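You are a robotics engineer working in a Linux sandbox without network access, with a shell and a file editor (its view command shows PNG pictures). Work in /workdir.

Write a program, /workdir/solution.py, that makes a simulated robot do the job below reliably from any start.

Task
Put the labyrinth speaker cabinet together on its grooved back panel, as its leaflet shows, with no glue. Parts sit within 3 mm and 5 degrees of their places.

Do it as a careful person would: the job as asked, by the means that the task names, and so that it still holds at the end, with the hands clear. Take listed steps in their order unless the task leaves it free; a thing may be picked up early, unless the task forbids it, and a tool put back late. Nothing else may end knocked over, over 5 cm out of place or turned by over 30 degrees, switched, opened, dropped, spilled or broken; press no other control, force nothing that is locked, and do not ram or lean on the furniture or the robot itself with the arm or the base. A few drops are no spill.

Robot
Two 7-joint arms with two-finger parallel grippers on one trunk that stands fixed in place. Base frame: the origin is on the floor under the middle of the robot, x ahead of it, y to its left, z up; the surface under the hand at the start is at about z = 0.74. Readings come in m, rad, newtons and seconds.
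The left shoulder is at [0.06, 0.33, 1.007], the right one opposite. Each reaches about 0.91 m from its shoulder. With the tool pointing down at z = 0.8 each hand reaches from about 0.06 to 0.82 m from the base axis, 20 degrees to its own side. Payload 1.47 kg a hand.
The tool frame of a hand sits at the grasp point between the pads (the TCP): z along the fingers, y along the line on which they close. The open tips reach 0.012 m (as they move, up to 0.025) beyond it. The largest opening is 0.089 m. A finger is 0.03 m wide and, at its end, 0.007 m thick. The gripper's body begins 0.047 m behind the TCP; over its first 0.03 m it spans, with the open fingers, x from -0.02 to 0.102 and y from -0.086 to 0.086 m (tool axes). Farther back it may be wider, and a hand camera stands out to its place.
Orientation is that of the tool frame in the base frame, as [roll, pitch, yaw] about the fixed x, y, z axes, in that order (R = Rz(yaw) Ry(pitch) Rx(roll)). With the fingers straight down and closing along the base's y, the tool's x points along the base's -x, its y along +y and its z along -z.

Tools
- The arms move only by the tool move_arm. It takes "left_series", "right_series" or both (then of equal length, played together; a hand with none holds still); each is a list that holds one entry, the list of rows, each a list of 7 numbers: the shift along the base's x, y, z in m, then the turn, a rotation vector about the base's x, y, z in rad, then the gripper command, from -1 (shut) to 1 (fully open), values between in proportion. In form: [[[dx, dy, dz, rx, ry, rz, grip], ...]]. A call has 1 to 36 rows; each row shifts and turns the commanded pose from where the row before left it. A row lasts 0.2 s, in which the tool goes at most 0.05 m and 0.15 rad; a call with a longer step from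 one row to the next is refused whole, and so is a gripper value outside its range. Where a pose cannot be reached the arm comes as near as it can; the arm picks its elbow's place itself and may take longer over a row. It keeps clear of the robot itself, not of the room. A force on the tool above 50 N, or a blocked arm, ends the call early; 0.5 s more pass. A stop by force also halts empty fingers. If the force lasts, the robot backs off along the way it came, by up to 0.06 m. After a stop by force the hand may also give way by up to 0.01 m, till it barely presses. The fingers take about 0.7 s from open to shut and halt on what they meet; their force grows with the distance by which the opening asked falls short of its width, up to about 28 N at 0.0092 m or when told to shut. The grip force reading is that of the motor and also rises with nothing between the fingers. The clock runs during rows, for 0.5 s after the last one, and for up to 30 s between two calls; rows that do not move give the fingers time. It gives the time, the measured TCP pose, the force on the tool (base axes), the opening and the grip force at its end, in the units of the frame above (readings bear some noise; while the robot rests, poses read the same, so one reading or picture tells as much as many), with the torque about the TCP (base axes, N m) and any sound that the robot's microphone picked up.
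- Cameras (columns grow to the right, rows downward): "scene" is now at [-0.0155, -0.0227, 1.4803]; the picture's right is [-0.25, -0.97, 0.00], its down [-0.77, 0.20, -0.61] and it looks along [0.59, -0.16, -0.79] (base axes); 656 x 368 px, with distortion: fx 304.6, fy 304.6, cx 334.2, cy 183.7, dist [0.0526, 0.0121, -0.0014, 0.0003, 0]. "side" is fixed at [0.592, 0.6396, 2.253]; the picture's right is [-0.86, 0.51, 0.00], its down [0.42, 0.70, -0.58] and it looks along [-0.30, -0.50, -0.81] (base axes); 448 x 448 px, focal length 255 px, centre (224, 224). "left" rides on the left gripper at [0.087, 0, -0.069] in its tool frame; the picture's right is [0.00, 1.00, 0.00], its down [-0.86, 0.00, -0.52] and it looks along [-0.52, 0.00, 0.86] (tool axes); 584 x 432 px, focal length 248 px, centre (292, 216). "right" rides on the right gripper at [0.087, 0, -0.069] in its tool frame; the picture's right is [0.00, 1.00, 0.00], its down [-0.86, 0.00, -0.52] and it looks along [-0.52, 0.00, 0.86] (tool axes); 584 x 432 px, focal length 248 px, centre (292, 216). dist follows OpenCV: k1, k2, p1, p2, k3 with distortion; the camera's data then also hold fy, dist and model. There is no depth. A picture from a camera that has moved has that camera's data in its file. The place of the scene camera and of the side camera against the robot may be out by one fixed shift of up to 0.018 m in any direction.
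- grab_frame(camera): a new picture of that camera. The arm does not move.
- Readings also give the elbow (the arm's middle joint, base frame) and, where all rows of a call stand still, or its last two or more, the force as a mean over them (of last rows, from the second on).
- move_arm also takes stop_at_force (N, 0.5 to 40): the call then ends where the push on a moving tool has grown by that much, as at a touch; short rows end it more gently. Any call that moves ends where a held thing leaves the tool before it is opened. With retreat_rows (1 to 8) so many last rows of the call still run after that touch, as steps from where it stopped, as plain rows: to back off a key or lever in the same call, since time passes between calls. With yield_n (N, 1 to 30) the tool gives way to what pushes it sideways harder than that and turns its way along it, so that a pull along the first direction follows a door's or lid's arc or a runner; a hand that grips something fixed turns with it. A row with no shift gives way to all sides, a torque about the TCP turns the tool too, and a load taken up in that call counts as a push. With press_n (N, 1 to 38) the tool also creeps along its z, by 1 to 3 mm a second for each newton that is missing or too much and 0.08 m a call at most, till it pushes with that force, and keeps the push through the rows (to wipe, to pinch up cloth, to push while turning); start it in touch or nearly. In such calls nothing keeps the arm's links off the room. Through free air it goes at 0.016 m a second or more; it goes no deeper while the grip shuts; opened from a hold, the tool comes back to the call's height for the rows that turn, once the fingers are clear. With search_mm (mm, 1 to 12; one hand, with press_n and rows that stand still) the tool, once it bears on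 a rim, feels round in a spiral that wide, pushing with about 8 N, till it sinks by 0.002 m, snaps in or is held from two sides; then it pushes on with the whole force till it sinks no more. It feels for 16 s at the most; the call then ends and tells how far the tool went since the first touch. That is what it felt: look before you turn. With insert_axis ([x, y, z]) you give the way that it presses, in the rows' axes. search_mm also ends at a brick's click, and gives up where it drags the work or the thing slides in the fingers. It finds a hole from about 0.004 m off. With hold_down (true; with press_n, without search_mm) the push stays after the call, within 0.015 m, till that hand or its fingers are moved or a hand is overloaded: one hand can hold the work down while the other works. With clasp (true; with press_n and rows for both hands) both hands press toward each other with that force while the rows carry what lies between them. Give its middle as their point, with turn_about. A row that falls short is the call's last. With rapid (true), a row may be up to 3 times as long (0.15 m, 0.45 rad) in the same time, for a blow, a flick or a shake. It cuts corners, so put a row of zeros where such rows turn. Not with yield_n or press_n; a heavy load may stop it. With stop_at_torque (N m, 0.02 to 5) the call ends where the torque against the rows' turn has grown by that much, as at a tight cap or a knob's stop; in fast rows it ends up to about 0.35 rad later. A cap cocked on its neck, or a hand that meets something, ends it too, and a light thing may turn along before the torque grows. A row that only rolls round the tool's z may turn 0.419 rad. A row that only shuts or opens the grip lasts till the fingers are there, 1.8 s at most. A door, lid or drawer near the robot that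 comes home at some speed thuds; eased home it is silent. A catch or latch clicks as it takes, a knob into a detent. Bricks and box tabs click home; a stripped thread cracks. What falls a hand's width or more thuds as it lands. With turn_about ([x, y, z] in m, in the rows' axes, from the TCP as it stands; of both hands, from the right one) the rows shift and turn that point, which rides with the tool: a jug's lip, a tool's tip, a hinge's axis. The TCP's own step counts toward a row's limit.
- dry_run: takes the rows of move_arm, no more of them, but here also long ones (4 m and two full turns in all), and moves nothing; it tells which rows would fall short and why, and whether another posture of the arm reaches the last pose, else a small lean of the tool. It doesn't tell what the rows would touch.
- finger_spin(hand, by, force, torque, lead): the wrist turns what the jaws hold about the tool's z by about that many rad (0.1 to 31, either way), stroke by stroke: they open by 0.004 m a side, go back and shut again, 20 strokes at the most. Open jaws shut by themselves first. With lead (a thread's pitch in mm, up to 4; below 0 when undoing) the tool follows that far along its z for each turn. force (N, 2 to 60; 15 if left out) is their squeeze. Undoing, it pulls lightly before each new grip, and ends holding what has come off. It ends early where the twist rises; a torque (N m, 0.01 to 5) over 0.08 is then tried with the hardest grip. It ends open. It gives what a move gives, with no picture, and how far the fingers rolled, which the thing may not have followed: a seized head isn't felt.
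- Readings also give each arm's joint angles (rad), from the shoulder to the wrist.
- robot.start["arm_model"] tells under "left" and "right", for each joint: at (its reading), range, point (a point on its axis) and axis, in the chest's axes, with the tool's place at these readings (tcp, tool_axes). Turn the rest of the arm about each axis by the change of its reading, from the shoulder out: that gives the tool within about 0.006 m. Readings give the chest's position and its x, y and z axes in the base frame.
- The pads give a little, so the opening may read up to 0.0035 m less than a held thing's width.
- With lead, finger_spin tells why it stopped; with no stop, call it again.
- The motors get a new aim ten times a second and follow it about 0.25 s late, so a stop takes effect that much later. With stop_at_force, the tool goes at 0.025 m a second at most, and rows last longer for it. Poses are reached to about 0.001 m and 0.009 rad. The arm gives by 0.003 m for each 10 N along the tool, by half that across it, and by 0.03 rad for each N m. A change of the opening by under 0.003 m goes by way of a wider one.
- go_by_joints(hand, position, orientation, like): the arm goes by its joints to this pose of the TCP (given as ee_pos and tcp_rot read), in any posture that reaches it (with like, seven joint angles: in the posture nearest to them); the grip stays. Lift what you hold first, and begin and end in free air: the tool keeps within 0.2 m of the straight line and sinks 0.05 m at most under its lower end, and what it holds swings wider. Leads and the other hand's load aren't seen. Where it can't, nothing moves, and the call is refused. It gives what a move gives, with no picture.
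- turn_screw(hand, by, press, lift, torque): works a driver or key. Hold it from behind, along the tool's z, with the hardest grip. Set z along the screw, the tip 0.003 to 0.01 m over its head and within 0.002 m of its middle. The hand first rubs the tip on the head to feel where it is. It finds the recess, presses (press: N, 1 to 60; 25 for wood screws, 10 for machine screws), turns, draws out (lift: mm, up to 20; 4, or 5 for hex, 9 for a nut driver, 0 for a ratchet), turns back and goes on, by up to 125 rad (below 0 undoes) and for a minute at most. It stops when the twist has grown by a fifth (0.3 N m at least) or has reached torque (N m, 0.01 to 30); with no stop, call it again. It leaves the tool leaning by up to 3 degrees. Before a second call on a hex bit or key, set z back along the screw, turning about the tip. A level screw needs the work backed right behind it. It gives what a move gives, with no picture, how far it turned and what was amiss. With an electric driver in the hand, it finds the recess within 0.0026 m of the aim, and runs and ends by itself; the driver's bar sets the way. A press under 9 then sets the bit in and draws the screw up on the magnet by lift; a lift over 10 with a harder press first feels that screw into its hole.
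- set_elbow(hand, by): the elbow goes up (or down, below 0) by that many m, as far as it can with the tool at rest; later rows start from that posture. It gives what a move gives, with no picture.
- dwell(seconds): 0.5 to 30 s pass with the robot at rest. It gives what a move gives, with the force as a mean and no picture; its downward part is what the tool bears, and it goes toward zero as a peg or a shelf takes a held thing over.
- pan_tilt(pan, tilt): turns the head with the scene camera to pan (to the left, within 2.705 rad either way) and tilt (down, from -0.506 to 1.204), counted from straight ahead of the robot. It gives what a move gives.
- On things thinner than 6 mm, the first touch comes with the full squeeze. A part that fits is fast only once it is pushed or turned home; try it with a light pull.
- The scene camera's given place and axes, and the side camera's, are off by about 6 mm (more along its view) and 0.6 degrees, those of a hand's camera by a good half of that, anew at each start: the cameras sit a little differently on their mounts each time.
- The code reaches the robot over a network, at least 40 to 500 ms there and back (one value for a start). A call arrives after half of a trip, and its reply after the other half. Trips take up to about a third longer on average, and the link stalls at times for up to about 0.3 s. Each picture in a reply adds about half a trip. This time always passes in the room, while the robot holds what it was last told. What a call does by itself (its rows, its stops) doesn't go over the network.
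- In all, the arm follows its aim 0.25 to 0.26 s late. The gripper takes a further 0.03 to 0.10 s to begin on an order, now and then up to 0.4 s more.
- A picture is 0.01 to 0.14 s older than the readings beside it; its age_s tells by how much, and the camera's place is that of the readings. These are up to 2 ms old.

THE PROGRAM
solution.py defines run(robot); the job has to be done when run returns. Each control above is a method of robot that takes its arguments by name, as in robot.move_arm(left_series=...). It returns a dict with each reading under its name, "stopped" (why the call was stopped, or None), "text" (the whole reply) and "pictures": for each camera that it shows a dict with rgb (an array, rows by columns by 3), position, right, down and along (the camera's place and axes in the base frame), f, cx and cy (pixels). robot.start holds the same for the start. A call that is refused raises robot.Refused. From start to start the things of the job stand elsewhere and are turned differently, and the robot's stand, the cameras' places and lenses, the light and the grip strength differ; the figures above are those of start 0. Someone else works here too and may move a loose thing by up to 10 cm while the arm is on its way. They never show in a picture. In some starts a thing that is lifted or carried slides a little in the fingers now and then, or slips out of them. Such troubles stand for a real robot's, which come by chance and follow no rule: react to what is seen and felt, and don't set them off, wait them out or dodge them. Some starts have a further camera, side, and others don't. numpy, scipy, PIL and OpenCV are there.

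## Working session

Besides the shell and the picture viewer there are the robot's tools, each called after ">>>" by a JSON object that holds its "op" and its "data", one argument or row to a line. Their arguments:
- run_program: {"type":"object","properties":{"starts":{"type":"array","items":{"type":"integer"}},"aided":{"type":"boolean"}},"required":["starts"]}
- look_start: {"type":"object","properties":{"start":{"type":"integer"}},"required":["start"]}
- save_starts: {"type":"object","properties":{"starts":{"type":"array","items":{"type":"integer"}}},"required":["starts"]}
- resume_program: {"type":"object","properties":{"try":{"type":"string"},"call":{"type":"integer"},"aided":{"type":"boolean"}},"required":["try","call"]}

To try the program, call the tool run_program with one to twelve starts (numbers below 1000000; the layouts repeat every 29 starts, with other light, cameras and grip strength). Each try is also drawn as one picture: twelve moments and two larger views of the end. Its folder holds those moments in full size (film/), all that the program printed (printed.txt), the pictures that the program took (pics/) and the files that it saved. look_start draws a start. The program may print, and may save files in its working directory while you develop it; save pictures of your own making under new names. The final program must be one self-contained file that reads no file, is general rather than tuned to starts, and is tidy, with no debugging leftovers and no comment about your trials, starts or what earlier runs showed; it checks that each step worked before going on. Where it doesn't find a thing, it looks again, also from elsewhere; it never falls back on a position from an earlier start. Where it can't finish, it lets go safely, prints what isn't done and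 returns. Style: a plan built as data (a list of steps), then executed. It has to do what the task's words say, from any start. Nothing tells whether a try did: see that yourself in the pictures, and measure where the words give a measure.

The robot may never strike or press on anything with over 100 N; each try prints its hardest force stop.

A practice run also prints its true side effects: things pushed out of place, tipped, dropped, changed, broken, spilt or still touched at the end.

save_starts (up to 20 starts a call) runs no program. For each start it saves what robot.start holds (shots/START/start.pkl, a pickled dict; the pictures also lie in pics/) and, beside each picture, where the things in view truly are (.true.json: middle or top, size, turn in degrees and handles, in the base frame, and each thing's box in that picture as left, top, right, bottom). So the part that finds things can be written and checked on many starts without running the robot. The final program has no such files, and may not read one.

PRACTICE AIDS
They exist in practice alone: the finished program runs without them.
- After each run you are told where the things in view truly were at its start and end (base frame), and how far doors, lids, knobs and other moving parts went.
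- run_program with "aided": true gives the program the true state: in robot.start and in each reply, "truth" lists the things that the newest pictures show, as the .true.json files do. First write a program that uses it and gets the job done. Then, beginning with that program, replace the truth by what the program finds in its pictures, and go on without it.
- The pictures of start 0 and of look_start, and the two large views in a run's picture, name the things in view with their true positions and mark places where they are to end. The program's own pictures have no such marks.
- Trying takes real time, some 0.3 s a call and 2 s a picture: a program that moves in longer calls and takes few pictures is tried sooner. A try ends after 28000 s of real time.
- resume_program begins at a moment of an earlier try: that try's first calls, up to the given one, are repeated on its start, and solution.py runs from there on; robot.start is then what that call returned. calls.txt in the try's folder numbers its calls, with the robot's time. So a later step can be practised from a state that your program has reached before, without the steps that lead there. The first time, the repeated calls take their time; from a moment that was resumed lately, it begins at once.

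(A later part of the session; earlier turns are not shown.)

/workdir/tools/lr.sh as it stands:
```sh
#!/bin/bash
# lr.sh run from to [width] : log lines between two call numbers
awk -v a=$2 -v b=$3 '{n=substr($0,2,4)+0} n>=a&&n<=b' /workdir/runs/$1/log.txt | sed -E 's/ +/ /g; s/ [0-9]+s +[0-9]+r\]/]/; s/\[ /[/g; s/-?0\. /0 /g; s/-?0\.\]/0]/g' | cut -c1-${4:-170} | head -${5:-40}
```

```bash
cd /workdir; for d in runs/047*; do echo $(basename $d) $(grep -E "JUDGE" $d/log.txt | cut -c22-150) pegs $(grep -c "dowel in hand" $d/log.txt) presses $(grep -c "press_n': 4" $d/log.txt) $(grep -c POSTURE $d/log.txt); done; n=$(grep "STEP baffle" runs/047_start313/log.txt | head -1 | cut -c2-5); tools/lr.sh 047_start313 $((n)) $((n+40)) 240 70 | grep -vE "r8 sup|r14 sup" | head -24
```

```text
047_start303 UDGE (['first dowel [171. 0.4 0. ] tilt 0.0', 'fourth dowel [168.8 0.6 0. ] tilt 0.0'], np.float64(171.0)) pegs 4 presses 17 0
047_start304 UDGE (['third dowel [ -0.3 -137. 0. ] tilt 2.0', 'fourth dowel [ -0.5 -138.1 0. ] tilt 2.0'], np.float64(138.1)) pegs 4 presses 23 0
047_start305 UDGE (['first dowel [170.4 1.1 0. ] tilt 1.0', 'fourth dowel [169.2 1.3 0. ] tilt 3.0'], np.float64(170.4)) pegs 4 presses 23 0
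047_start306 UDGE (['third dowel [ 0.1 -139. 0. ] tilt 0.0', 'fourth dowel [ 0.1 -138.1 0. ] tilt 0.0'], np.float64(139.0)) pegs 4 presses 16 0
047_start308 UDGE (['first dowel [170.5 0.4 0. ] tilt 0.0', 'fourth dowel [169.7 0.1 0. ] tilt 0.0'], np.float64(170.5)) pegs 4 presses 16 0
047_start309 UDGE (['first dowel [ -0.7 137.6 0. ] tilt 0.0', 'second dowel [-170.7 137.6 0. ] tilt 0.0', 'third dowel [-170.7 -0.4 pegs 4 presses 14 0
047_start312 UDGE (['third dowel [ -0.7 -138.7 0. ] tilt 0.0', 'fourth dowel [ -0.9 -137.9 0. ] tilt 0.0'], np.float64(138.7)) pegs 4 presses 15 0
047_start313 UDGE (['first dowel [169. -0.6 0. ] tilt 1.0', 'fourth dowel [170.4 -0.6 0. ] tilt 2.0'], np.float64(170.4)) pegs 4 presses 15 0
[486] SEATED [-0.2 0.5 -0.2] [0 0 0]
[486] STEP baffle
[491] go_by_joints right {} [535.3 -74.1 1009.5] [180 -0.1 43.1] F [-0.8 0 -0.1] op 88.7 [] [-0.1 0.3 0.7 1.6 -0.2 1.3 -0.1]
[496] LOSE damper [522.4 -69.9 777.9] [0.3 0.1 -53.6]
[496] audit [76, 77, 78] bac0.82/3590 baf0.99/622 rac0.82/362 div0.83/270 div0.84/298 div0.82/285 sho0.90/353 sho0.83/378 lon0.98/491 lon0.97/545 dow0.93/371 dow0.80/87 dow0.67/87 dow0.89/87 dow0.56/87 dam0.94/117
[496] RECOVER Trouble the cabinet is not as it was left
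[505] FALLEN damper v[79, 80, 81] from [522.4 -69.9 777.9] [0.3 0.1 -53.6] -> [521.1 -68.8 777.1] [-1.1 -0.4 -53.6] 3s ('free', 0.8) TRUE [522. -69. 778.] yaw -53.0 tilt 0
[505] audit [79, 80, 81] bac0.80/3464 baf1.00/478 rac0.81/308 div0.89/218 div0.86/252 div0.80/284 sho0.88/356 sho0.81/378 lon0.98/492 lon0.97/543 dow0.92/365 dow0.62/87 dow0.59/87 dow0.91/87 dow0.61/87 dam0.97/115 dam0.80/125
[505] STEP baffle
[507] go_by_joints right {} [555.7 -103.7 1006.6] [-179.8 -13. 137.9] F [0.7 -0.4 -0.3] op 88.7 [] [-0.1 0.4 0.6 1.5 0 1.4 -2. ]
[515] audit [82, 83, 84] bac0.82/3622 baf0.99/621 rac0.77/350 div0.84/235 div0.87/246 div0.77/287 sho0.91/342 sho0.88/349 lon0.97/494 lon0.97/543 dow0.92/374 dow0.85/87 dow0.72/87 dow0.86/87 dow0.69/87 dam0.94/117 dam0.85/119
[515] pick baffle right at [525.4 -380.9 774. ] [0 0 -70.1] grasp [109.4 0 7.9] [180 0 90] spare 0.199 wrist -0.54
[518] fit baffle v[85] r5 sup 0.98/327 moved [0.5 0.3 0 ] [0 0 0] -> [525.8 -380.5 774. ] [0 0 -70.1]
[522] holds 21.2 F [-0.3 -0.2 0.1] q [-0.2 0.5 -0.1 2. 0.1 0.7 -0.7]
[523] move enter 0 value 0.3
[526] hold baffle v[86] moved [0.6 0 -0.6] [0.4 0.1 0 ] sup 0.87
```

```bash
cd /workdir && ls && cat build.sh && ls runs | tail -12 && ls exp && wc -l src/*.py
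```

```text
__pycache__
build.sh
exp
pics
runs
shots
solution.py
src
start0
tools
view
#!/bin/bash
cd /workdir; cat src/[a-w]_*.py "$@" > solution.py; python3 -m py_compile solution.py && wc -l solution.py
043_start303
044_start222
045_start303
046_start210
047_start303
047_start304
047_start305
047_start306
047_start308
047_start309
047_start312
047_start313
aud.py
cap.py
cl.py
clean_0540.py
clean_0700.py
col.py
common.py
dbg.py
dcrop.py
dg.py
dl.py
dl2.py
dl3.py
dl4.py
dl5.py
dl6.py
dow.py
dr.py
drop.json
drop.py
e1.py
e2.py
e3.py
e4.py
e5.py
fall.py
fall2.py
fing.py
fing2.py
fl.py
h1.py
h2.py
h3.py
hd.py
hd2.py
hd3.py
inhand.py
inset.py
kit.py
leaf.py
overlap.py
p1.py
p2.py
peg1.py
pk.py
q1.py
q2.py
resume.old
s1.py
src_0400
src_0500
src_0700
stop.py
t1.py
t2.py
t3.py
t4.py
tip.pkl
tip.py
trace.py
variants.py
x1.py
x2.py
   107 src/a_base.py
   218 src/b_shapes.py
   185 src/c_vision.py
   232 src/d_search.py
   178 src/e_arm.py
   385 src/f_plan.py
   587 src/g_bench.py
   397 src/h_steps.py
  2289 total
```

```bash
cd /workdir && cat src/a_base.py src/g_bench.py | head -420
```

```text
"""Assembles the labyrinth speaker cabinet on its grooved back panel."""
from dataclasses import dataclass, replace
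from functools import lru_cache
from itertools import combinations, product

import cv2
import numpy as np
from scipy.ndimage import gaussian_filter1d
from scipy.spatial.transform import Rotation

MM = 1e-3
DEG = np.pi / 180
TABLE = 0.74
OPEN_AIR_X = 0.77
UP = np.array([0.0, 0.0, 1.0])
DOWNWARD = np.diag([-1.0, 1.0, -1.0])


class Trouble(Exception):
    """Something did not go as intended; body is the thing that it concerns, if any."""

    def __init__(self, text, body=None):
        super().__init__(text if body is None else f'the {body.shape.name} {text}')
        self.body = body


class Astray(Trouble):
    """A thing is not where it was thought to be, and has to be looked for."""


class Blocked(Trouble):
    """The fingers cannot get at a part."""


# ---------------------------------------------------------------- geometry

def spin(vector):
    return Rotation.from_rotvec(vector).as_matrix()


def turn_of(matrix):
    return Rotation.from_matrix(matrix[:3, :3]).as_rotvec()


def pose(place=(0, 0, 0), yaw=0.0, axes=None):
    T = np.eye(4)
    T[:3, :3] = spin(UP * yaw) if axes is None else axes
    T[:3, 3] = place
    return T


def twist(step):
    return pose(step[:3], axes=spin(step[3:]))


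def inverse(T):
    return pose(-T[:3, :3].T @ T[:3, 3], axes=T[:3, :3].T)


def apply(T, points):
    """Moves points by one pose or by each of many."""
    shift = T[:3, 3] if T.ndim == 2 else T[..., None, :3, 3]
    return np.asarray(points, float) @ T[..., :3, :3].swapaxes(-1, -2) + shift


def shifted(T, shift):
    return pose(T[:3, 3] + shift, axes=T[:3, :3])


def raised(T, height):
    return shifted(T, UP * height)


def backed(T, distance):
    return shifted(T, -T[:3, 2] * distance)


def unit(vector):
    return vector / np.maximum(np.linalg.norm(vector, axis=-1, keepdims=True), 1e-12)


def wrap(angle, period=2 * np.pi):
    return (angle + period / 2) % period - period / 2


def gap(A, B):
    """The shift and the turn, in base axes, that lead from pose A to pose B."""
    return B[:3, 3] - A[:3, 3], turn_of(B[:3, :3] @ A[:3, :3].T)


def tool_axes(heading, lean=(0, 0, 0)):
    return spin(lean) @ spin(UP * heading) @ DOWNWARD


def heading_of(T):
    """The turn about the vertical of one tool pose or many."""
    axes = T[..., :3, :3] @ DOWNWARD
    return np.arctan2(axes[..., 1, 0] - axes[..., 0, 1], axes[..., 0, 0] + axes[..., 1, 1])


def lean_of(T):
    axis = np.cross(-UP, T[:3, 2])
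    return unit(axis) * np.arctan2(np.linalg.norm(axis), -T[2, 2])


def turned_about(point, turn):
    return pose(point) @ pose(axes=spin(turn)) @ pose(-np.asarray(point))


# ---------------------------------------------------------------- the bench: looking, moving, picking

KIT = [(PANEL, 0.0075, []), (BAFFLE, 0.034, []), (RACK, 0.01, IN_RACK), (BLOCK, 0.01, IN_BLOCK),
       (DAMPER, 0.023, []), (DAMPER, 0.023, [])]
SURVEY_EYES = {'left': [(0.47, 0.01, 1.18), (0.65, 0.19, 1.15), (0.67, 0.37, 1.15)],
               'right': [(0.47, -0.05, 1.18), (0.65, -0.25, 1.15), (0.62, -0.47, 1.15)]}
SURVEY_SHIFTS = [(0, 0, 0), (-0.05, 0.07, -0.04), (-0.08, -0.07, 0.03)]
# Heading from the arm's bearing, pitch, distance, and where the camera aims beside the panel's middle.
CALIBRATION_LOOKS = [(30, 10, 0.26, (0, 0.11, 0)), (100, 0, 0.17, (0, -0.06, 0)), (170, 15, 0.22, (-0.03, 0.1, 0)),
                     (200, -15, 0.19, (0, 0, 0)), (250, 0, 0.25, (0, -0.11, 0))]
# Where to start fitting a known body, and with which reaches in pixels.
NEARBY = [(np.zeros(3), (5, 3, 2, 1.5, 1.5)), (np.zeros(3), (14, 10, 7, 5, 3, 2, 1.5, 1.5))]
FARTHER = [(spin(UP * k * np.pi / 4)[:, 0] * 0.01, (8, 5, 3, 2, 1.5, 1.5)) for k in range(8)]
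# How a board may stand in its groove: how high each of its ends is, and how far it leans (degrees).
POSTURES = [(*ends, 0) for ends in grid(*[(0, GROOVE_DEPTH)] * 2)] + [(0, 0, lean) for lean in (8, -8, 10.5, -10.5)]
STEEP, SLANTING = 13 * DEG, -13 * DEG
FAINT_DOWEL, LIKELY_DOWEL, PLAIN_DOWEL = 0.2, 0.42, 0.72


def looking_at(point, heading, pitch, distance):
    """The tool pose whose camera sees the point from that distance, clear of the fingers."""
    axes = spin(UP * heading) @ spin((0, pitch, 0)) @ DOWNWARD
    camera = pose(axes=axes) @ CAMERA_MOUNT
    return pose(point - unit(camera[:3, 2] - 0.2 * camera[:3, 1]) * distance - camera[:3, 3], axes=axes)


def broadside(dowel):
    """The pitch of a look that shows a dowel's length."""
    return SLANTING if abs(dowel.T[2, 2]) > 0.7 else STEEP


class Bench:
    def __init__(self, robot):
        self.robot = robot
        self.arms = [Arm(robot, name, self.report) for name in ('left', 'right')]
        self.bodies, self.missing, self.failed_grasps, self.hemmed_in = [], [], [], []
        self.panel = self.clutter = None
        self.searched_in_vain = False

    def report(self, reply):
        for arm in self.arms:
            arm.read(reply)

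    def other(self, arm):
        return self.arms[arm is self.arms[0]]

    def riders(self, body):
        return [other for other in self.bodies if other.carrier is body]

    # -------- moving

    def bulk(self, arm):
        """Points on the hand and its load, in the tool frame."""
        points = gripper_points(WIDEST if arm.grip > 0.07 else 0.03)
        return np.vstack([points, apply(arm.load.T, arm.load.shape.corners)]) if arm.load else points

    def above_all(self, arm, T):
        """The pose raised till the hand and its load pass over everything, and within reach."""
        points = self.bulk(arm)
        tops = [apply(b.where(), b.shape.corners)[:, 2].max() for b in self.bodies if not b.in_hand()]
        lack = max(tops + [0.81]) + 0.02 - apply(T, points)[:, 2].min()
        return arm.within_reach(raised(T, max(lack, 0)))

    def route(self, arm, goal):
        """The paths up, over and down to a pose, which turn only where there is room."""
        start, end = self.above_all(arm, arm.aim), self.above_all(arm, goal)
        turning = np.linalg.norm(gap(start, end)[1]) > 0.4
        limit = OPEN_AIR_X - np.linalg.norm(self.bulk(arm)[:, :2], axis=1).max()
        first, last = [shifted(T, AXES[0] * min(limit - T[0, 3], 0) * turning) for T in (start, end)]
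        rise = arm.line(arm.aim, start, 0.02) + [start] + arm.line(start, first)
        over = [self.above_all(arm, T) for T in arm.swing(first, last)] or [last]
        return rise, over, arm.line(last, end) + [end] + arm.line(end, goal, 0.02)

    def travel(self, arm, goal, alone=True):
        """Takes a hand to a pose. A leaning hand that gets stuck on the way is stood upright."""
        if alone:
            self.park(self.other(arm))
        rise, over, sink = self.route(arm, goal)
        stop = None
        if not (arm.at_ease() or arm.load) or not arm.can_follow(rise + over + sink):
            first, last = [arm.within_reach(raised(T, max(0.98 - T[2, 3], 0)), 0.02) for T in (rise[-1], over[-1])]
            stop = arm.send(rise + arm.line(rise[-1], first)) or arm.fly(last)
            rise, over, sink = self.route(arm, goal)
        stop = stop or arm.send(rise + over + sink)
        if stop == FELL_SHORT and np.linalg.norm(lean_of(arm.aim)) > 25 * DEG:
            upright = pose(arm.aim[:3, 3] + (0.04, 0, 0.05), axes=tool_axes(heading_of(arm.aim)))
            arm.feel(self.above_all(arm, upright), 12)
        if stop:
            self.failed_grasps.append((arm, goal))
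            raise Trouble(f'the {arm.name} arm did not get there: {stop}')

    def park(self, arm):
        if np.linalg.norm(gap(arm.aim, arm.parking)[0]) > 0.1:
            self.travel(arm, arm.parking, alone=False)

    def bad_luck(self, arm, tools):
        """An extra cost for tool poses near those that have failed."""
        cost = np.zeros(tools.shape[:-2])
        for hand, T in self.failed_grasps:
            near = np.linalg.norm(tools[..., :3, 3] - T[:3, 3], axis=-1) < 0.09
            cost += 3 * (hand is arm) * near * (np.abs(tools[..., :3, :3] - T[:3, :3]).max((-1, -2)) < 0.15)
        return cost

    # -------- looking

    def picture(self, arm):
        return View(arm, self.robot.grab_frame(camera=arm.name)['pictures'][arm.name], self.arms)

    def look(self, arm, T, alone=True):
        self.travel(arm, self.above_all(arm, arm.within_reach(T, 0.02)), alone)
        return self.picture(arm)

    def survey(self, aside=(0, 0, 0)):
        """Pictures of the whole table from above."""
        views = []
        for arm in self.arms:
            if not arm.load:
                arm.grip = WIDEST
                axes = spin(UP * arm.side * 90 * DEG) @ spin((0, 20 * DEG, 0)) @ DOWNWARD
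                views += [self.look(arm, pose(eye - axes @ CAMERA_MOUNT[:3, 3] + aside, axes=axes))
                          for eye in SURVEY_EYES[arm.name]]
        return views

    def calibrate(self):
        """Finds how each camera sits on its hand, by looking at the panel from all round."""
        views, middle = [], self.panel.T[:3, 3]
        for arm in self.arms[::-1]:
            for turn, pitch, distance, aside in CALIBRATION_LOOKS:
                heading = arm.bearing(pose(middle, axes=DOWNWARD)) + arm.side * turn * DEG
                point = middle + spin(UP * heading) @ aside
                views.append(self.look(arm, looking_at(point, heading, pitch * DEG, distance)))
        fit(self.panel, views, self.bodies, ON_TABLE, (12, 10, 8, 6, 4, 3, 2, 1.5, 1.5), self.arms)
        checks = [fit(replace(self.panel), [view], self.bodies, SEATED * 1e-2, (1.5,)) for view in views]
        if min(check.support for check in checks if check.count > 100) < 0.45:
            raise Trouble('does not show alike from all sides', self.panel)

    def search(self, body, riders, views, area=BENCH, sweep=np.pi):
        """Looks for a body that stands as before, turned by up to sweep. Tells whether it was found."""
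        shape = composite(body.shape, [(r.shape, r.T) for r in riders]) if riders else body.shape
        sights = [Sight(view, self.bodies) for view in views]
        step = np.clip(shape.half.max() / 12, 5 * MM, 8 * MM)
        poses, scores = climb(shape, scatter(shape, body.T, sights, step, area, sweep), sights, step)
        if not len(poses) or scores[0] < 0.4:
            return False
        body.T = poses[0]
        self.bodies += [body] + riders
        fit(body, views, self.bodies, reaches=(4, 3, 2, 1.5))
        return True

    def find_kit(self):
        """Looks for the whole kit, if need be anew from elsewhere."""
        for aside in SURVEY_SHIFTS:
            try:
                return self.make_out_kit(self.survey(aside))
            except Trouble as trouble:
                print(trouble)
                self.bodies = []
        raise Trouble('the kit cannot be found')

    def make_out_kit(self, views):
        for arm in self.arms:
            arm.mount = CAMERA_MOUNT.copy()
            warmth = np.concatenate([view.warmth[:245].ravel() for view in views if view.arm is arm])
            arm.cast = np.median(warmth[np.abs(warmth) < 0.3])
        for shape, height, contents in KIT:
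            body = Body(shape, pose(UP * (TABLE + height)))
            riders = [Body(s, T.copy(), body, SEATED if s is DOWEL else ON_TABLE) for s, T in contents]
            if not self.search(body, riders, views):
                raise Trouble(f'found no {shape.name}')
            if shape is PANEL:
                self.panel = body
                fit(body, views, self.bodies, ON_TABLE, (8, 6, 4, 3, 2), self.arms)
                self.calibrate()
            if shape is BAFFLE:
                self.bodies.append(Body(REST, body.T @ UNDER_BAFFLE))
        self.clutter = Clutter([Sight(view, self.bodies) for view in views])

    def track(self, body, views):
        """Corrects a body's pose by the pictures, and tries farther afield as long as it fits badly."""
        before, fits = body.T, []
        for aside, reaches in NEARBY + FARTHER * (body.carrier is None):
            body.T = shifted(before, aside)
            result = fit(body, views, self.bodies, body.play, reaches)
            fits.append((result.merit - 0.05 * bool(fits), result, body.T))
            if result.support > 0.75 or result.count < 20:
                break
        _, result, body.T = max(fits, key=lambda entry: entry[0])
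        return result

    def refit(self, body, views, least=0.5):
        """Follows a body that the pictures ought to show."""
        before = body.T
        if self.track(body, views).support < least:
            body.T = before
            raise Trouble('is not where it was', body)

    def sight_dowel(self, part, views):
        """Corrects the pose of a loose dowel by close pictures, and tells how plainly they show it."""
        sights = [Sight(view, [b for b in self.bodies if b is not part]) for view in views]
        yaws = np.arange(0, np.pi, 0.15) if abs(part.T[2, 2]) < 0.2 else [0]
        turned = [turned_about(part.T[:3, 3], UP * yaw) @ part.T for yaw in yaws]
        shifts = grid(range(-16, 17, 2), range(-16, 17, 2), [0]) * MM
        nearby = np.array([shifted(T, shift) for T in turned for shift in shifts])
        poses, scores = climb(DOWEL, nearby, sights, 3 * MM, ANY_WAY if part.play is FREE else LEVEL, 10)
        if scores[0] > LIKELY_DOWEL:
            part.T = min(poses[0] @ np.array(FLIPS), key=lambda T: np.linalg.norm(gap(T, part.T)[1]))
        return scores[0]

    def check_hold(self, part, views):
        """Corrects a held part's pose by the pictures, allowing that it has slid or has only seemed to."""
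        before, fits = part.T, []
        slides = np.outer(np.r_[0, 3:16:1.5], unit(-part.carrier.T[2, :3] * (1, 0, 1)))
        if part.shape is DOWEL:
            slides = np.outer((0, 3, -3, 6, -6), before[:3, 2] * (1, 0, 1))
        if part.shape is LONG_WALL and any(v.hole_darkness(part, part.where(v.tools), self.bodies) > 0 for v in views):
            slides = np.vstack([slides, np.outer((3, -3, 7, -7, 11, -11), before[:3, 0])])
        play = IN_HAND * (1, 1, 1, 5 if part.shape is BAFFLE else 1, 1, 1)
        gripped = pose(inverse(part.carrier.grasp.T)[:3, 3], axes=before[:3, :3])
        starts = [(T, 0, (2, 1.5, 1.5)) for T in (before, gripped)]
        starts += [(shifted(before, slide * MM), 0.06 * slide.any(), (8, 5, 3, 2, 1.5, 1.5)) for slide in slides]
        for start, doubt, reaches in starts:
            part.T = start
            result = fit(part, views, self.bodies, play, reaches)
            doubt += min(40 * np.linalg.norm(gap(start, part.T)[0]), 0.15)
            fits.append((result.merit - doubt, result.support, part.T))
        _, support, part.T = max(fits, key=lambda entry: entry[0])
        if support < 0.6 and fit(part, views, self.bodies, np.array(FREE) / 2, (5, 3, 2, 1.5, 1.5)).support < 0.65:
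            part.T = before
            raise Astray('has moved in the fingers', part)

    def check_seat(self, board, views):
        """Corrects the pose of a board on the panel by whether it leans, or has an end on the rim of its groove."""
        if board.shape not in BOARDS or board.carrier is not self.panel:
            return
        before, foot, fits = board.T, -UP * board.shape.half[2], []
        flat = pose(np.r_[apply(before, foot)[:2], BOARD_HEIGHT], axes=board.shape.laid_flat(before))
        for first, second, lean in POSTURES:
            pitched = pose(axes=spin((0, (first - second) / 2 / board.shape.half[0], 0)))
            board.T = raised(flat, (first + second) / 2) @ turned_about(foot, (lean * DEG, 0, 0)) @ pitched
            result = fit(board, views, self.bodies, ON_RIM, (4, 3, 2, 1.5, 1.5))
            fits.append((result.merit - 0.06 * bool(fits), result, board.T))
        _, result, T = max(fits, key=lambda entry: entry[0])
        moved = np.abs(apply(T, board.shape.corners) - apply(before, board.shape.corners)).max()
        board.T = T if moved > 4 * MM and result.count >= 60 and result.support > 0.6 else before

    # -------- finding things again

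    def look_around(self, point, distance=0.28, pitch=STEEP):
        """Pictures of a place from three sides."""
        arm = min((a for a in self.arms if not a.load), key=lambda a: np.linalg.norm(point - a.shoulder))
        arm.grip = WIDEST
        bearing = arm.bearing(pose(point, axes=DOWNWARD))
        looks = [looking_at(point, bearing + arm.side * turn * DEG, lean, distance)
                 for turn, lean in ((70, pitch), (165, min(pitch, 0)), (260, pitch))]
        return [self.look(arm, T) for T in looks[::1 if arm.joints[6] < 0 else -1]]

    def lose(self, body):
        riders = self.riders(body)
        body.pass_to(None)
        self.bodies = [b for b in self.bodies if b is not body and b not in riders]
        self.missing.append((body, riders))

    def under_baffle(self, body):
        """Whether the body is a part of the cabinet that the baffle covers."""
        return body.carrier is self.panel and any(
            b.shape is BAFFLE and b is not body and box_distance(apply(self.panel.T, UP * 0.07), b.where(), BAFFLE.half)
            < 0.02 for b in self.bodies)

    def audit(self, views, point, suspects=()):
        """Corrects the poses of all that shows near the point, and gives up as missing what is not there."""
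        for body in sorted(self.bodies, key=lambda b: b.carrier is not None):
            faint = body.shape is REST or (body.shape is DOWEL and getattr(body.carrier, 'shape', None) is not BLOCK)
            far = np.linalg.norm((body.where()[:3, 3] - point)[:2]) > 0.16
            if faint or far or body not in self.bodies or body.in_hand() or self.under_baffle(body):
                continue
            self.check_seat(body, views)
            before = body.T
            result = self.track(body, views)
            if result.count < 100 or result.support < 0.6:
                body.T = before
            if result.count >= 60 and result.support < (0.6 if body in suspects else 0.35 if body.carrier else 0.5):
                self.lose(body)

    def guesses(self, part, sights, area):
        """The likeliest poses of a fallen part with their scores, in groups: flat, leaning, and tipped over."""
        shape, last = part.shape, toppled(part.shape, part.T)
        terrain, step = Terrain(self.bodies), np.clip(shape.half.max() / 8, 3 * MM, 12 * MM)
        for leaning, spacing in ((False, step), (True, 1.5 * step)):
            places = grid(np.arange(*area[:, 0], spacing), np.arange(*area[:, 1], spacing))
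            poses = strew(shape, terrain, sights, places[self.clutter.depth_at(places) < 0.004], spacing, leaning)
            if shape is DOWEL:
                low = poses[:, 2, 3] - DOWEL.depth_below(poses) < TABLE + (0.072 if self.searched_in_vain else 0.065)
                yield climb(shape, poses[low], sights, step, ANY_WAY if leaning else LEVEL, 60)
            else:
                yield climb(shape, np.concatenate([poses, last[:1]]), sights, step, ANY_WAY, 60)
        yield climb(shape, last, sights, step / 2, ANY_WAY)

    def overlaps(self, part):
        """Whether the part's pose would have it inside another part."""
        points = apply(part.where(), 0.75 * part.shape.core)
        return any(box_distance(points, body.where(), body.shape.half).min() < -3 * MM
                   for body in self.bodies if body.shape in (*BOARDS, PANEL, BAFFLE))

    def search_fallen(self, part, views, area):
        """Looks for a board or damper that may lie in any way. Returns the pictures if they show it."""
        shape, terrain, fits = part.shape, Terrain(self.bodies), []
        for poses, scores in self.guesses(part, [Sight(view, self.bodies) for view in views], area):
            for T, score in zip(*distinct(shape, poses[scores > 0.2], scores[scores > 0.2], 8, 0.01)):
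                for flip in [flip for flip in FLIPS if (T @ flip)[2, 2] > 0] if shape is BAFFLE else FLIPS[:1]:
                    part.T = T @ flip
                    for play, bonus in ((FREE, 0), (ON_TABLE, 0.04)):
```

```bash
cd /workdir && sed -n 314,587p src/g_bench.py
```

```text
                        result = fit(part, views, self.bodies, play, (5, 3, 2, 1.5, 1.5))
                        if result.support > (0.55 if self.searched_in_vain else 0.7) and not self.overlaps(part):
                            fits.append((result.merit + 0.2 * score + bonus, result.support, part.T, play))
                        part.T = terrain.bedded(shape, part.T)
            fits.sort(key=lambda entry: -entry[0])
            if fits and fits[0][1] > 0.8:
                break
        if fits:
            part.T, part.play = fits[0][2:]
            part.T[2, 3] = max(part.T[2, 3], TABLE + shape.depth_below(part.T))
            self.find_holes(part, views)
        return views if fits else None

    def search_dowel(self, part, views, area):
        """Looks for a dowel, and returns the close pictures that confirm it. One that
        fell right over its hole in the block is felt for there first."""
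        for block, (_, T) in [(b, hole) for b in self.bodies if b.shape is BLOCK for hole in IN_BLOCK]:
            last, *others = [np.linalg.norm((block.T @ T - S)[:2, 3]) for S in [part.T]
                             + [b.where() for b in self.riders(block)] + [S for _, S in self.failed_grasps]]
            if last < 0.01 and min(others, default=1) > 0.02:
                part.T, part.carrier, part.play = T, block, SEATED
                return views
        sights = [Sight(view, self.bodies) for view in views]
        plays = (ON_TABLE, FREE) if self.searched_in_vain else (ON_TABLE,)
        for play, (poses, scores) in zip(plays, self.guesses(part, sights, area)):
            for T in distinct(DOWEL, poses[scores > FAINT_DOWEL], scores[scores > FAINT_DOWEL], 3, 0.03, True)[0]:
                part.T, part.play = T, play
                close = self.look_around(T[:3, 3], 0.17, broadside(part))
                tried = any(np.linalg.norm(gap(S, T)[0]) < 0.035 for _, S in self.failed_grasps)
                least = LIKELY_DOWEL if self.searched_in_vain and not tried else PLAIN_DOWEL
                if self.sight_dowel(part, close) > least and rate(DOWEL, part.T[None], sights, 0) > FAINT_DOWEL / 2:
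                    return close
        return None

    def find_holes(self, part, views):
        """Turns the pose of a long wall over if its holes are on the other edge, and tells whether it did."""
        same, other = [sum(view.hole_darkness(part, part.where(view.tools) @ flip, self.bodies)
                           for view in views) for flip in FLIPS[::2]]
        if part.shape is LONG_WALL and other > same:
            part.T = part.T @ FLIPS[2]
            return True
        return False

    def seek(self, views, area):
        """Searches an area in the pictures for all that is missing."""
        for body, riders in list(self.missing):
            last = body.T
            if body.shape not in HANDLING:
                found = self.search(body, riders, views, area, np.pi / 3)
            elif found := (self.search_dowel if body.shape is DOWEL else self.search_fallen)(body, views, area):
                body.sightings = tuple(found)
                self.bodies += [body] + riders
            if found:
                self.missing.remove((body, riders))
            else:
                body.T = last

    def withdraw(self, arm):
        """Takes a hand up and out of the work."""
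        if not arm.load and arm.grip < arm.opening - 3 * MM:
            arm.set_grip(min(arm.opening + 0.01, WIDEST))
        if self.above_all(arm, arm.aim)[2, 3] > arm.aim[2, 3] + MM:
            arm.feel(arm.within_reach(backed(arm.aim, 0.02)), 12)
            arm.move(self.above_all(arm, arm.aim))

    def unload(self, arm):
        """Sets down what a hand holds, however that lies in the fingers."""
        self.withdraw(arm)
        if arm.load:
            part = arm.load
            stands = self.free_stands(part, stances=[pose(axes=part.shape.laid_flat(DOWNWARD @ part.T[:3, :3]))])
            self.set_down(part, min(stands, key=lambda T: arm.strain(T @ inverse(part.T))), blind=True)

    def recover(self, trouble):
        """After a setback, clears the hands and finds out anew where things are."""
        body = trouble and trouble.body
        if isinstance(trouble, (Astray, Blocked)) and body.in_hand():
            self.unload(body.carrier)
        elif isinstance(trouble, Blocked):
            return self.set_free(body)
        loose_dowel = body and body.shape is DOWEL and (body.sightings or not body.carrier)
        if body in self.bodies and (isinstance(trouble, Astray) or loose_dowel):
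            self.lose(body)
        for arm in self.arms:
            self.withdraw(arm)
        if body and not self.missing:
            point = np.r_[body.where()[:2, 3], TABLE + 0.03]
            self.audit(self.look_around(point), point, [body])
        return self.find_missing()

    def find_missing(self):
        """Looks where things were last, then all over the table, then into the cabinet and under the baffle."""
        for pitch in (STEEP, SLANTING):
            if self.missing:
                self.search_around(self.missing[0][0].T[:2, 3], pitch)
        for aside in SURVEY_SHIFTS:
            if self.missing:
                self.seek(self.survey(aside), BENCH)
        for end in (-0.06, 0.06):
            if self.missing and self.panel in self.bodies:
                self.search_around(apply(self.panel.T, (end, 0, 0))[:2])
        for baffle in [b for b in self.bodies if b.shape is BAFFLE and self.missing and self.panel in self.bodies]:
            before = replace(baffle)
            self.put_aside(baffle, before)
            self.search_around(before.where()[:2, 3])
        self.searched_in_vain = bool(self.missing)
        if self.missing:
            raise Trouble('is nowhere to be seen', self.missing[0][0])

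    def search_around(self, place, pitch=STEEP):
        point = np.r_[place, TABLE + 0.03]
        views = self.look_around(point, pitch=pitch)
        self.seek(views, np.clip(place + np.array([[-0.13], [0.13]]), *BENCH))
        self.audit(views, point)

    def set_free(self, part):
        """Gets a part out to where it can be gripped well. If it comes up again, another way is tried."""
        planner, clearing = Planner(self, part, [[part.where()]]), Body(CLEARING, pose(part.where()[:3, 3]))
        attempt = self.hemmed_in.count(part) % 4
        self.hemmed_in.append(part)
        if pluck := attempt % 2 == 0 and planner.choose_pluck():
            return self.pluck(part, *pluck)
        if drag := attempt < 3 and planner.choose_drag():
            return self.drag(part, *drag)
        for other in planner.in_the_way() + [part]:
            self.put_aside(other, clearing)

    def pluck(self, part, arm, grasp):
        self.pick(part, arm, grasp, np.eye(4))
        self.unload(arm)
        self.lose(part)

    def drag(self, part, arm, tool, shift):
        arm.grip = DRAG_OPENING
        self.travel(arm, self.above_all(arm, tool))
        arm.settle(raised(tool, 0.008))
        arm.feel(raised(tool, -0.01), 2)
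        start = arm.aim
        if abs(start[2, 3] - tool[2, 3]) > 6 * MM:
            self.failed_grasps.append((arm, tool))
            raise Astray('is not under the fingertips', part)
        arm.send([start] * 4 + arm.line(start, shifted(start, shift), 0.005), press_n=5, **PRESS_DOWN)
        self.lose(part)
        part.T = shifted(part.T, gap(start, arm.T)[0])
        arm.move(self.above_all(arm, arm.aim))

    def clear_hands(self):
        for task, arm in [(task, arm) for task in (self.unload, self.park) for arm in self.arms]:
            try:
                task(arm)
            except (Trouble, self.robot.Refused) as trouble:
                print(f'The {arm.name} hand is not clear: {trouble}')

    # -------- picking and setting down

    def close_on(self, arm, part, grasp):
        """From the look at a part to holding it."""
        tool = part.where() @ grasp.T
        arm.move(backed(tool, 0.035), still=0)
        stopped = arm.feel(tool, 6) or arm.settle(tool, min(grasp.width / 12, MM), tries=3)
        stopped = (stopped and np.linalg.norm(gap(arm.T, tool)[0]) > 2 * MM) or arm.set_grip(0)
        if stopped or not -4.5 * MM < arm.opening - grasp.width < 2 * MM + grasp.slack:
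            self.failed_grasps.append((arm, tool))
            arm.set_grip(grasp.opening)
            arm.feel(arm.within_reach(backed(tool, 0.06)), 12)
            raise Trouble('does not come between the fingers', part)
        if isinstance(part.carrier, Arm):
            part.carrier.load = None
        for dowel in [b for b in self.bodies if b.shape is DOWEL and b.carrier is part.carrier is self.panel]:
            if part.shape is LONG_WALL and dowel.distance_from(part) < -MM:
                dowel.pass_to(part)
        part.pass_to(arm)
        nominal = inverse(grasp.T)
        shift, turn = gap(nominal, part.T)
        part.T = pose(nominal[:3, 3] + shift * (1, 0, 1), axes=spin(turn * (0, 1, 0)) @ nominal[:3, :3])
        arm.load, arm.grasp = part, grasp

    def pick(self, part, arm, grasp, symmetry):
        """Picks a part up, unless a close look shows it so far off that the grasp has to be chosen anew."""
        part.T = part.T @ symmetry
        arm.grip, expected = grasp.opening, part.where()
        if part.shape is DOWEL and not part.carrier:
            view = self.look(arm, looking_at(expected[:3, 3], heading_of(expected @ grasp.T), broadside(part), 0.16))
            if self.sight_dowel(part, [view, *part.sightings[:2 * (part.play is FREE)]]) < LIKELY_DOWEL:
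                raise Astray('is not where it was', part)
        self.travel(arm, arm.within_reach(backed(expected @ grasp.T, 0.075)))
        view = self.picture(arm)
        if part.carrier:
            self.refit(part.carrier, [view])
        if part.shape is not DOWEL:
            self.refit(part, [view, *part.sightings])
        shift, turn = gap(expected, part.where())
        if np.linalg.norm(shift) > 6 * MM or np.linalg.norm(turn) > 8 * DEG:
            return
        self.close_on(arm, part, grasp)
        part.play, part.sightings = ON_TABLE, ()
        if arm.feel(arm.within_reach(raised(arm.aim, 0.016), 0.002), 15):
            raise Trouble('is caught', part)

    def release(self, arm):
        """Opens the fingers a little and draws them back along themselves."""
        arm.set_grip(max(arm.grasp.width, arm.opening) + 0.01)
        arm.feel(backed(arm.aim, 0.012), 8)
        arm.move(arm.within_reach(backed(arm.aim, 0.06)))

    def free_stands(self, part, *avoid, stances=None):
        """Poses at which a part could stand clear of all else: the baffle on its rest or the rack, if it can."""
        shape, found = part.shape, []
        others = [b for b in self.bodies if part not in (b, b.carrier)] + [Body(CABINET, self.panel.T), *avoid]
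        floors = [(apply(b.where(), grid(*[np.linspace(-1, 1, 9)] * 2, [1]) * (b.shape.half - (0.02, 0.02, 0))), b)
                  for base in (REST, RACK) for b in others if b.shape is base and shape is BAFFLE]
        floors.append((grid(np.arange(0.33, 0.7, 0.03), np.arange(-0.39, 0.4, 0.03), [TABLE]), None))
        for places, base in floors:
            for stance, yaw in product(stances or HANDLING[shape].stances, np.arange(6) * 30 * DEG):
                poses = np.array([pose(p + UP * shape.depth_below(stance), yaw) @ stance for p in places])
                points = apply(poses, shape.skin[::1 + len(shape.skin) // 300])
                room = np.min([box_distance(points, b.where(), b.shape.half).min(1) for b in others if b is not base]
                              + [-self.clutter.depth_at(points).max(1), points[..., 0].min(1) - 0.27], axis=0)
                aside = np.linalg.norm(places[:, :2] - (base.where()[:2, 3] if base else (0.46, 0)), axis=1)
                merit = 3 * np.minimum(room, 0.07) - aside * (6 if base else 0.5)
                found += list(distinct(shape, poses[room > 0.025], merit[room > 0.025], 3, 0.1)[0])
            if found:
                return found
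        raise Trouble('has no free place to be set down on', part)

    def set_down(self, part, stand, blind=False):
        arm = part.carrier
        self.travel(arm, self.above_all(arm, stand @ inverse(part.T)))
        if not (blind or arm.grasp.slack or part.shape is DOWEL):
            self.check_hold(part, [self.picture(arm)])
        tool = stand @ inverse(part.T)
        arm.move(raised(tool, 0.05 if blind else 0.015))
        arm.feel(raised(tool, -0.004), 3)
        arm.let_go()
        self.release(arm)
        part.T = pose(np.r_[part.T[:2, 3], stand[2, 3]], axes=stand[:3, :3])

    def hand_over(self, part, grasp, offer):
        giver, taker = part.carrier, self.other(part.carrier)
        self.travel(giver, offer @ inverse(part.T))
        taker.grip = grasp.opening
        self.travel(taker, backed(part.where() @ grasp.T, 0.12), alone=False)
        taker.move(backed(part.where() @ grasp.T, 0.07))
        self.check_hold(part, [self.picture(taker), self.picture(giver)])
        self.close_on(taker, part, grasp)
        giver.set_grip(giver.grasp.opening)
        giver.move(backed(giver.aim, 0.1))

    def deliver(self, part, entries, fitting=True):
        """Gets the part into a hand that can take it through one of the entries, and returns that one's index."""
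        for _ in range(8):
            planner = Planner(self, part, entries, fitting)
            if not isinstance(part.carrier, Arm):
                self.pick(part, *planner.choose_pick())
                continue
            move, symmetry, target = planner.choose_move()
            part.T = part.T @ inverse(symmetry)
            if move == 'enter':
                return target
            if move == 'set down':
                self.set_down(part, target)
            else:
                self.hand_over(part, *target)
        raise Trouble('does not come into the right grasp', part)

    def make_room(self, parts):
        """With both hands free, puts aside those of the parts that reach into the space of the cabinet."""
        for part in sorted(parts, key=lambda b: -b.where()[2, 3]):
            if part.distance_from(Body(CABINET, self.panel.T)) < 0.015 and not any(arm.load for arm in self.arms):
                self.put_aside(part)

    def put_aside(self, part, *avoid):
        stands = self.free_stands(part, *avoid)
        self.set_down(part, stands[self.deliver(part, [[T] for T in stands], fitting=False)])
```

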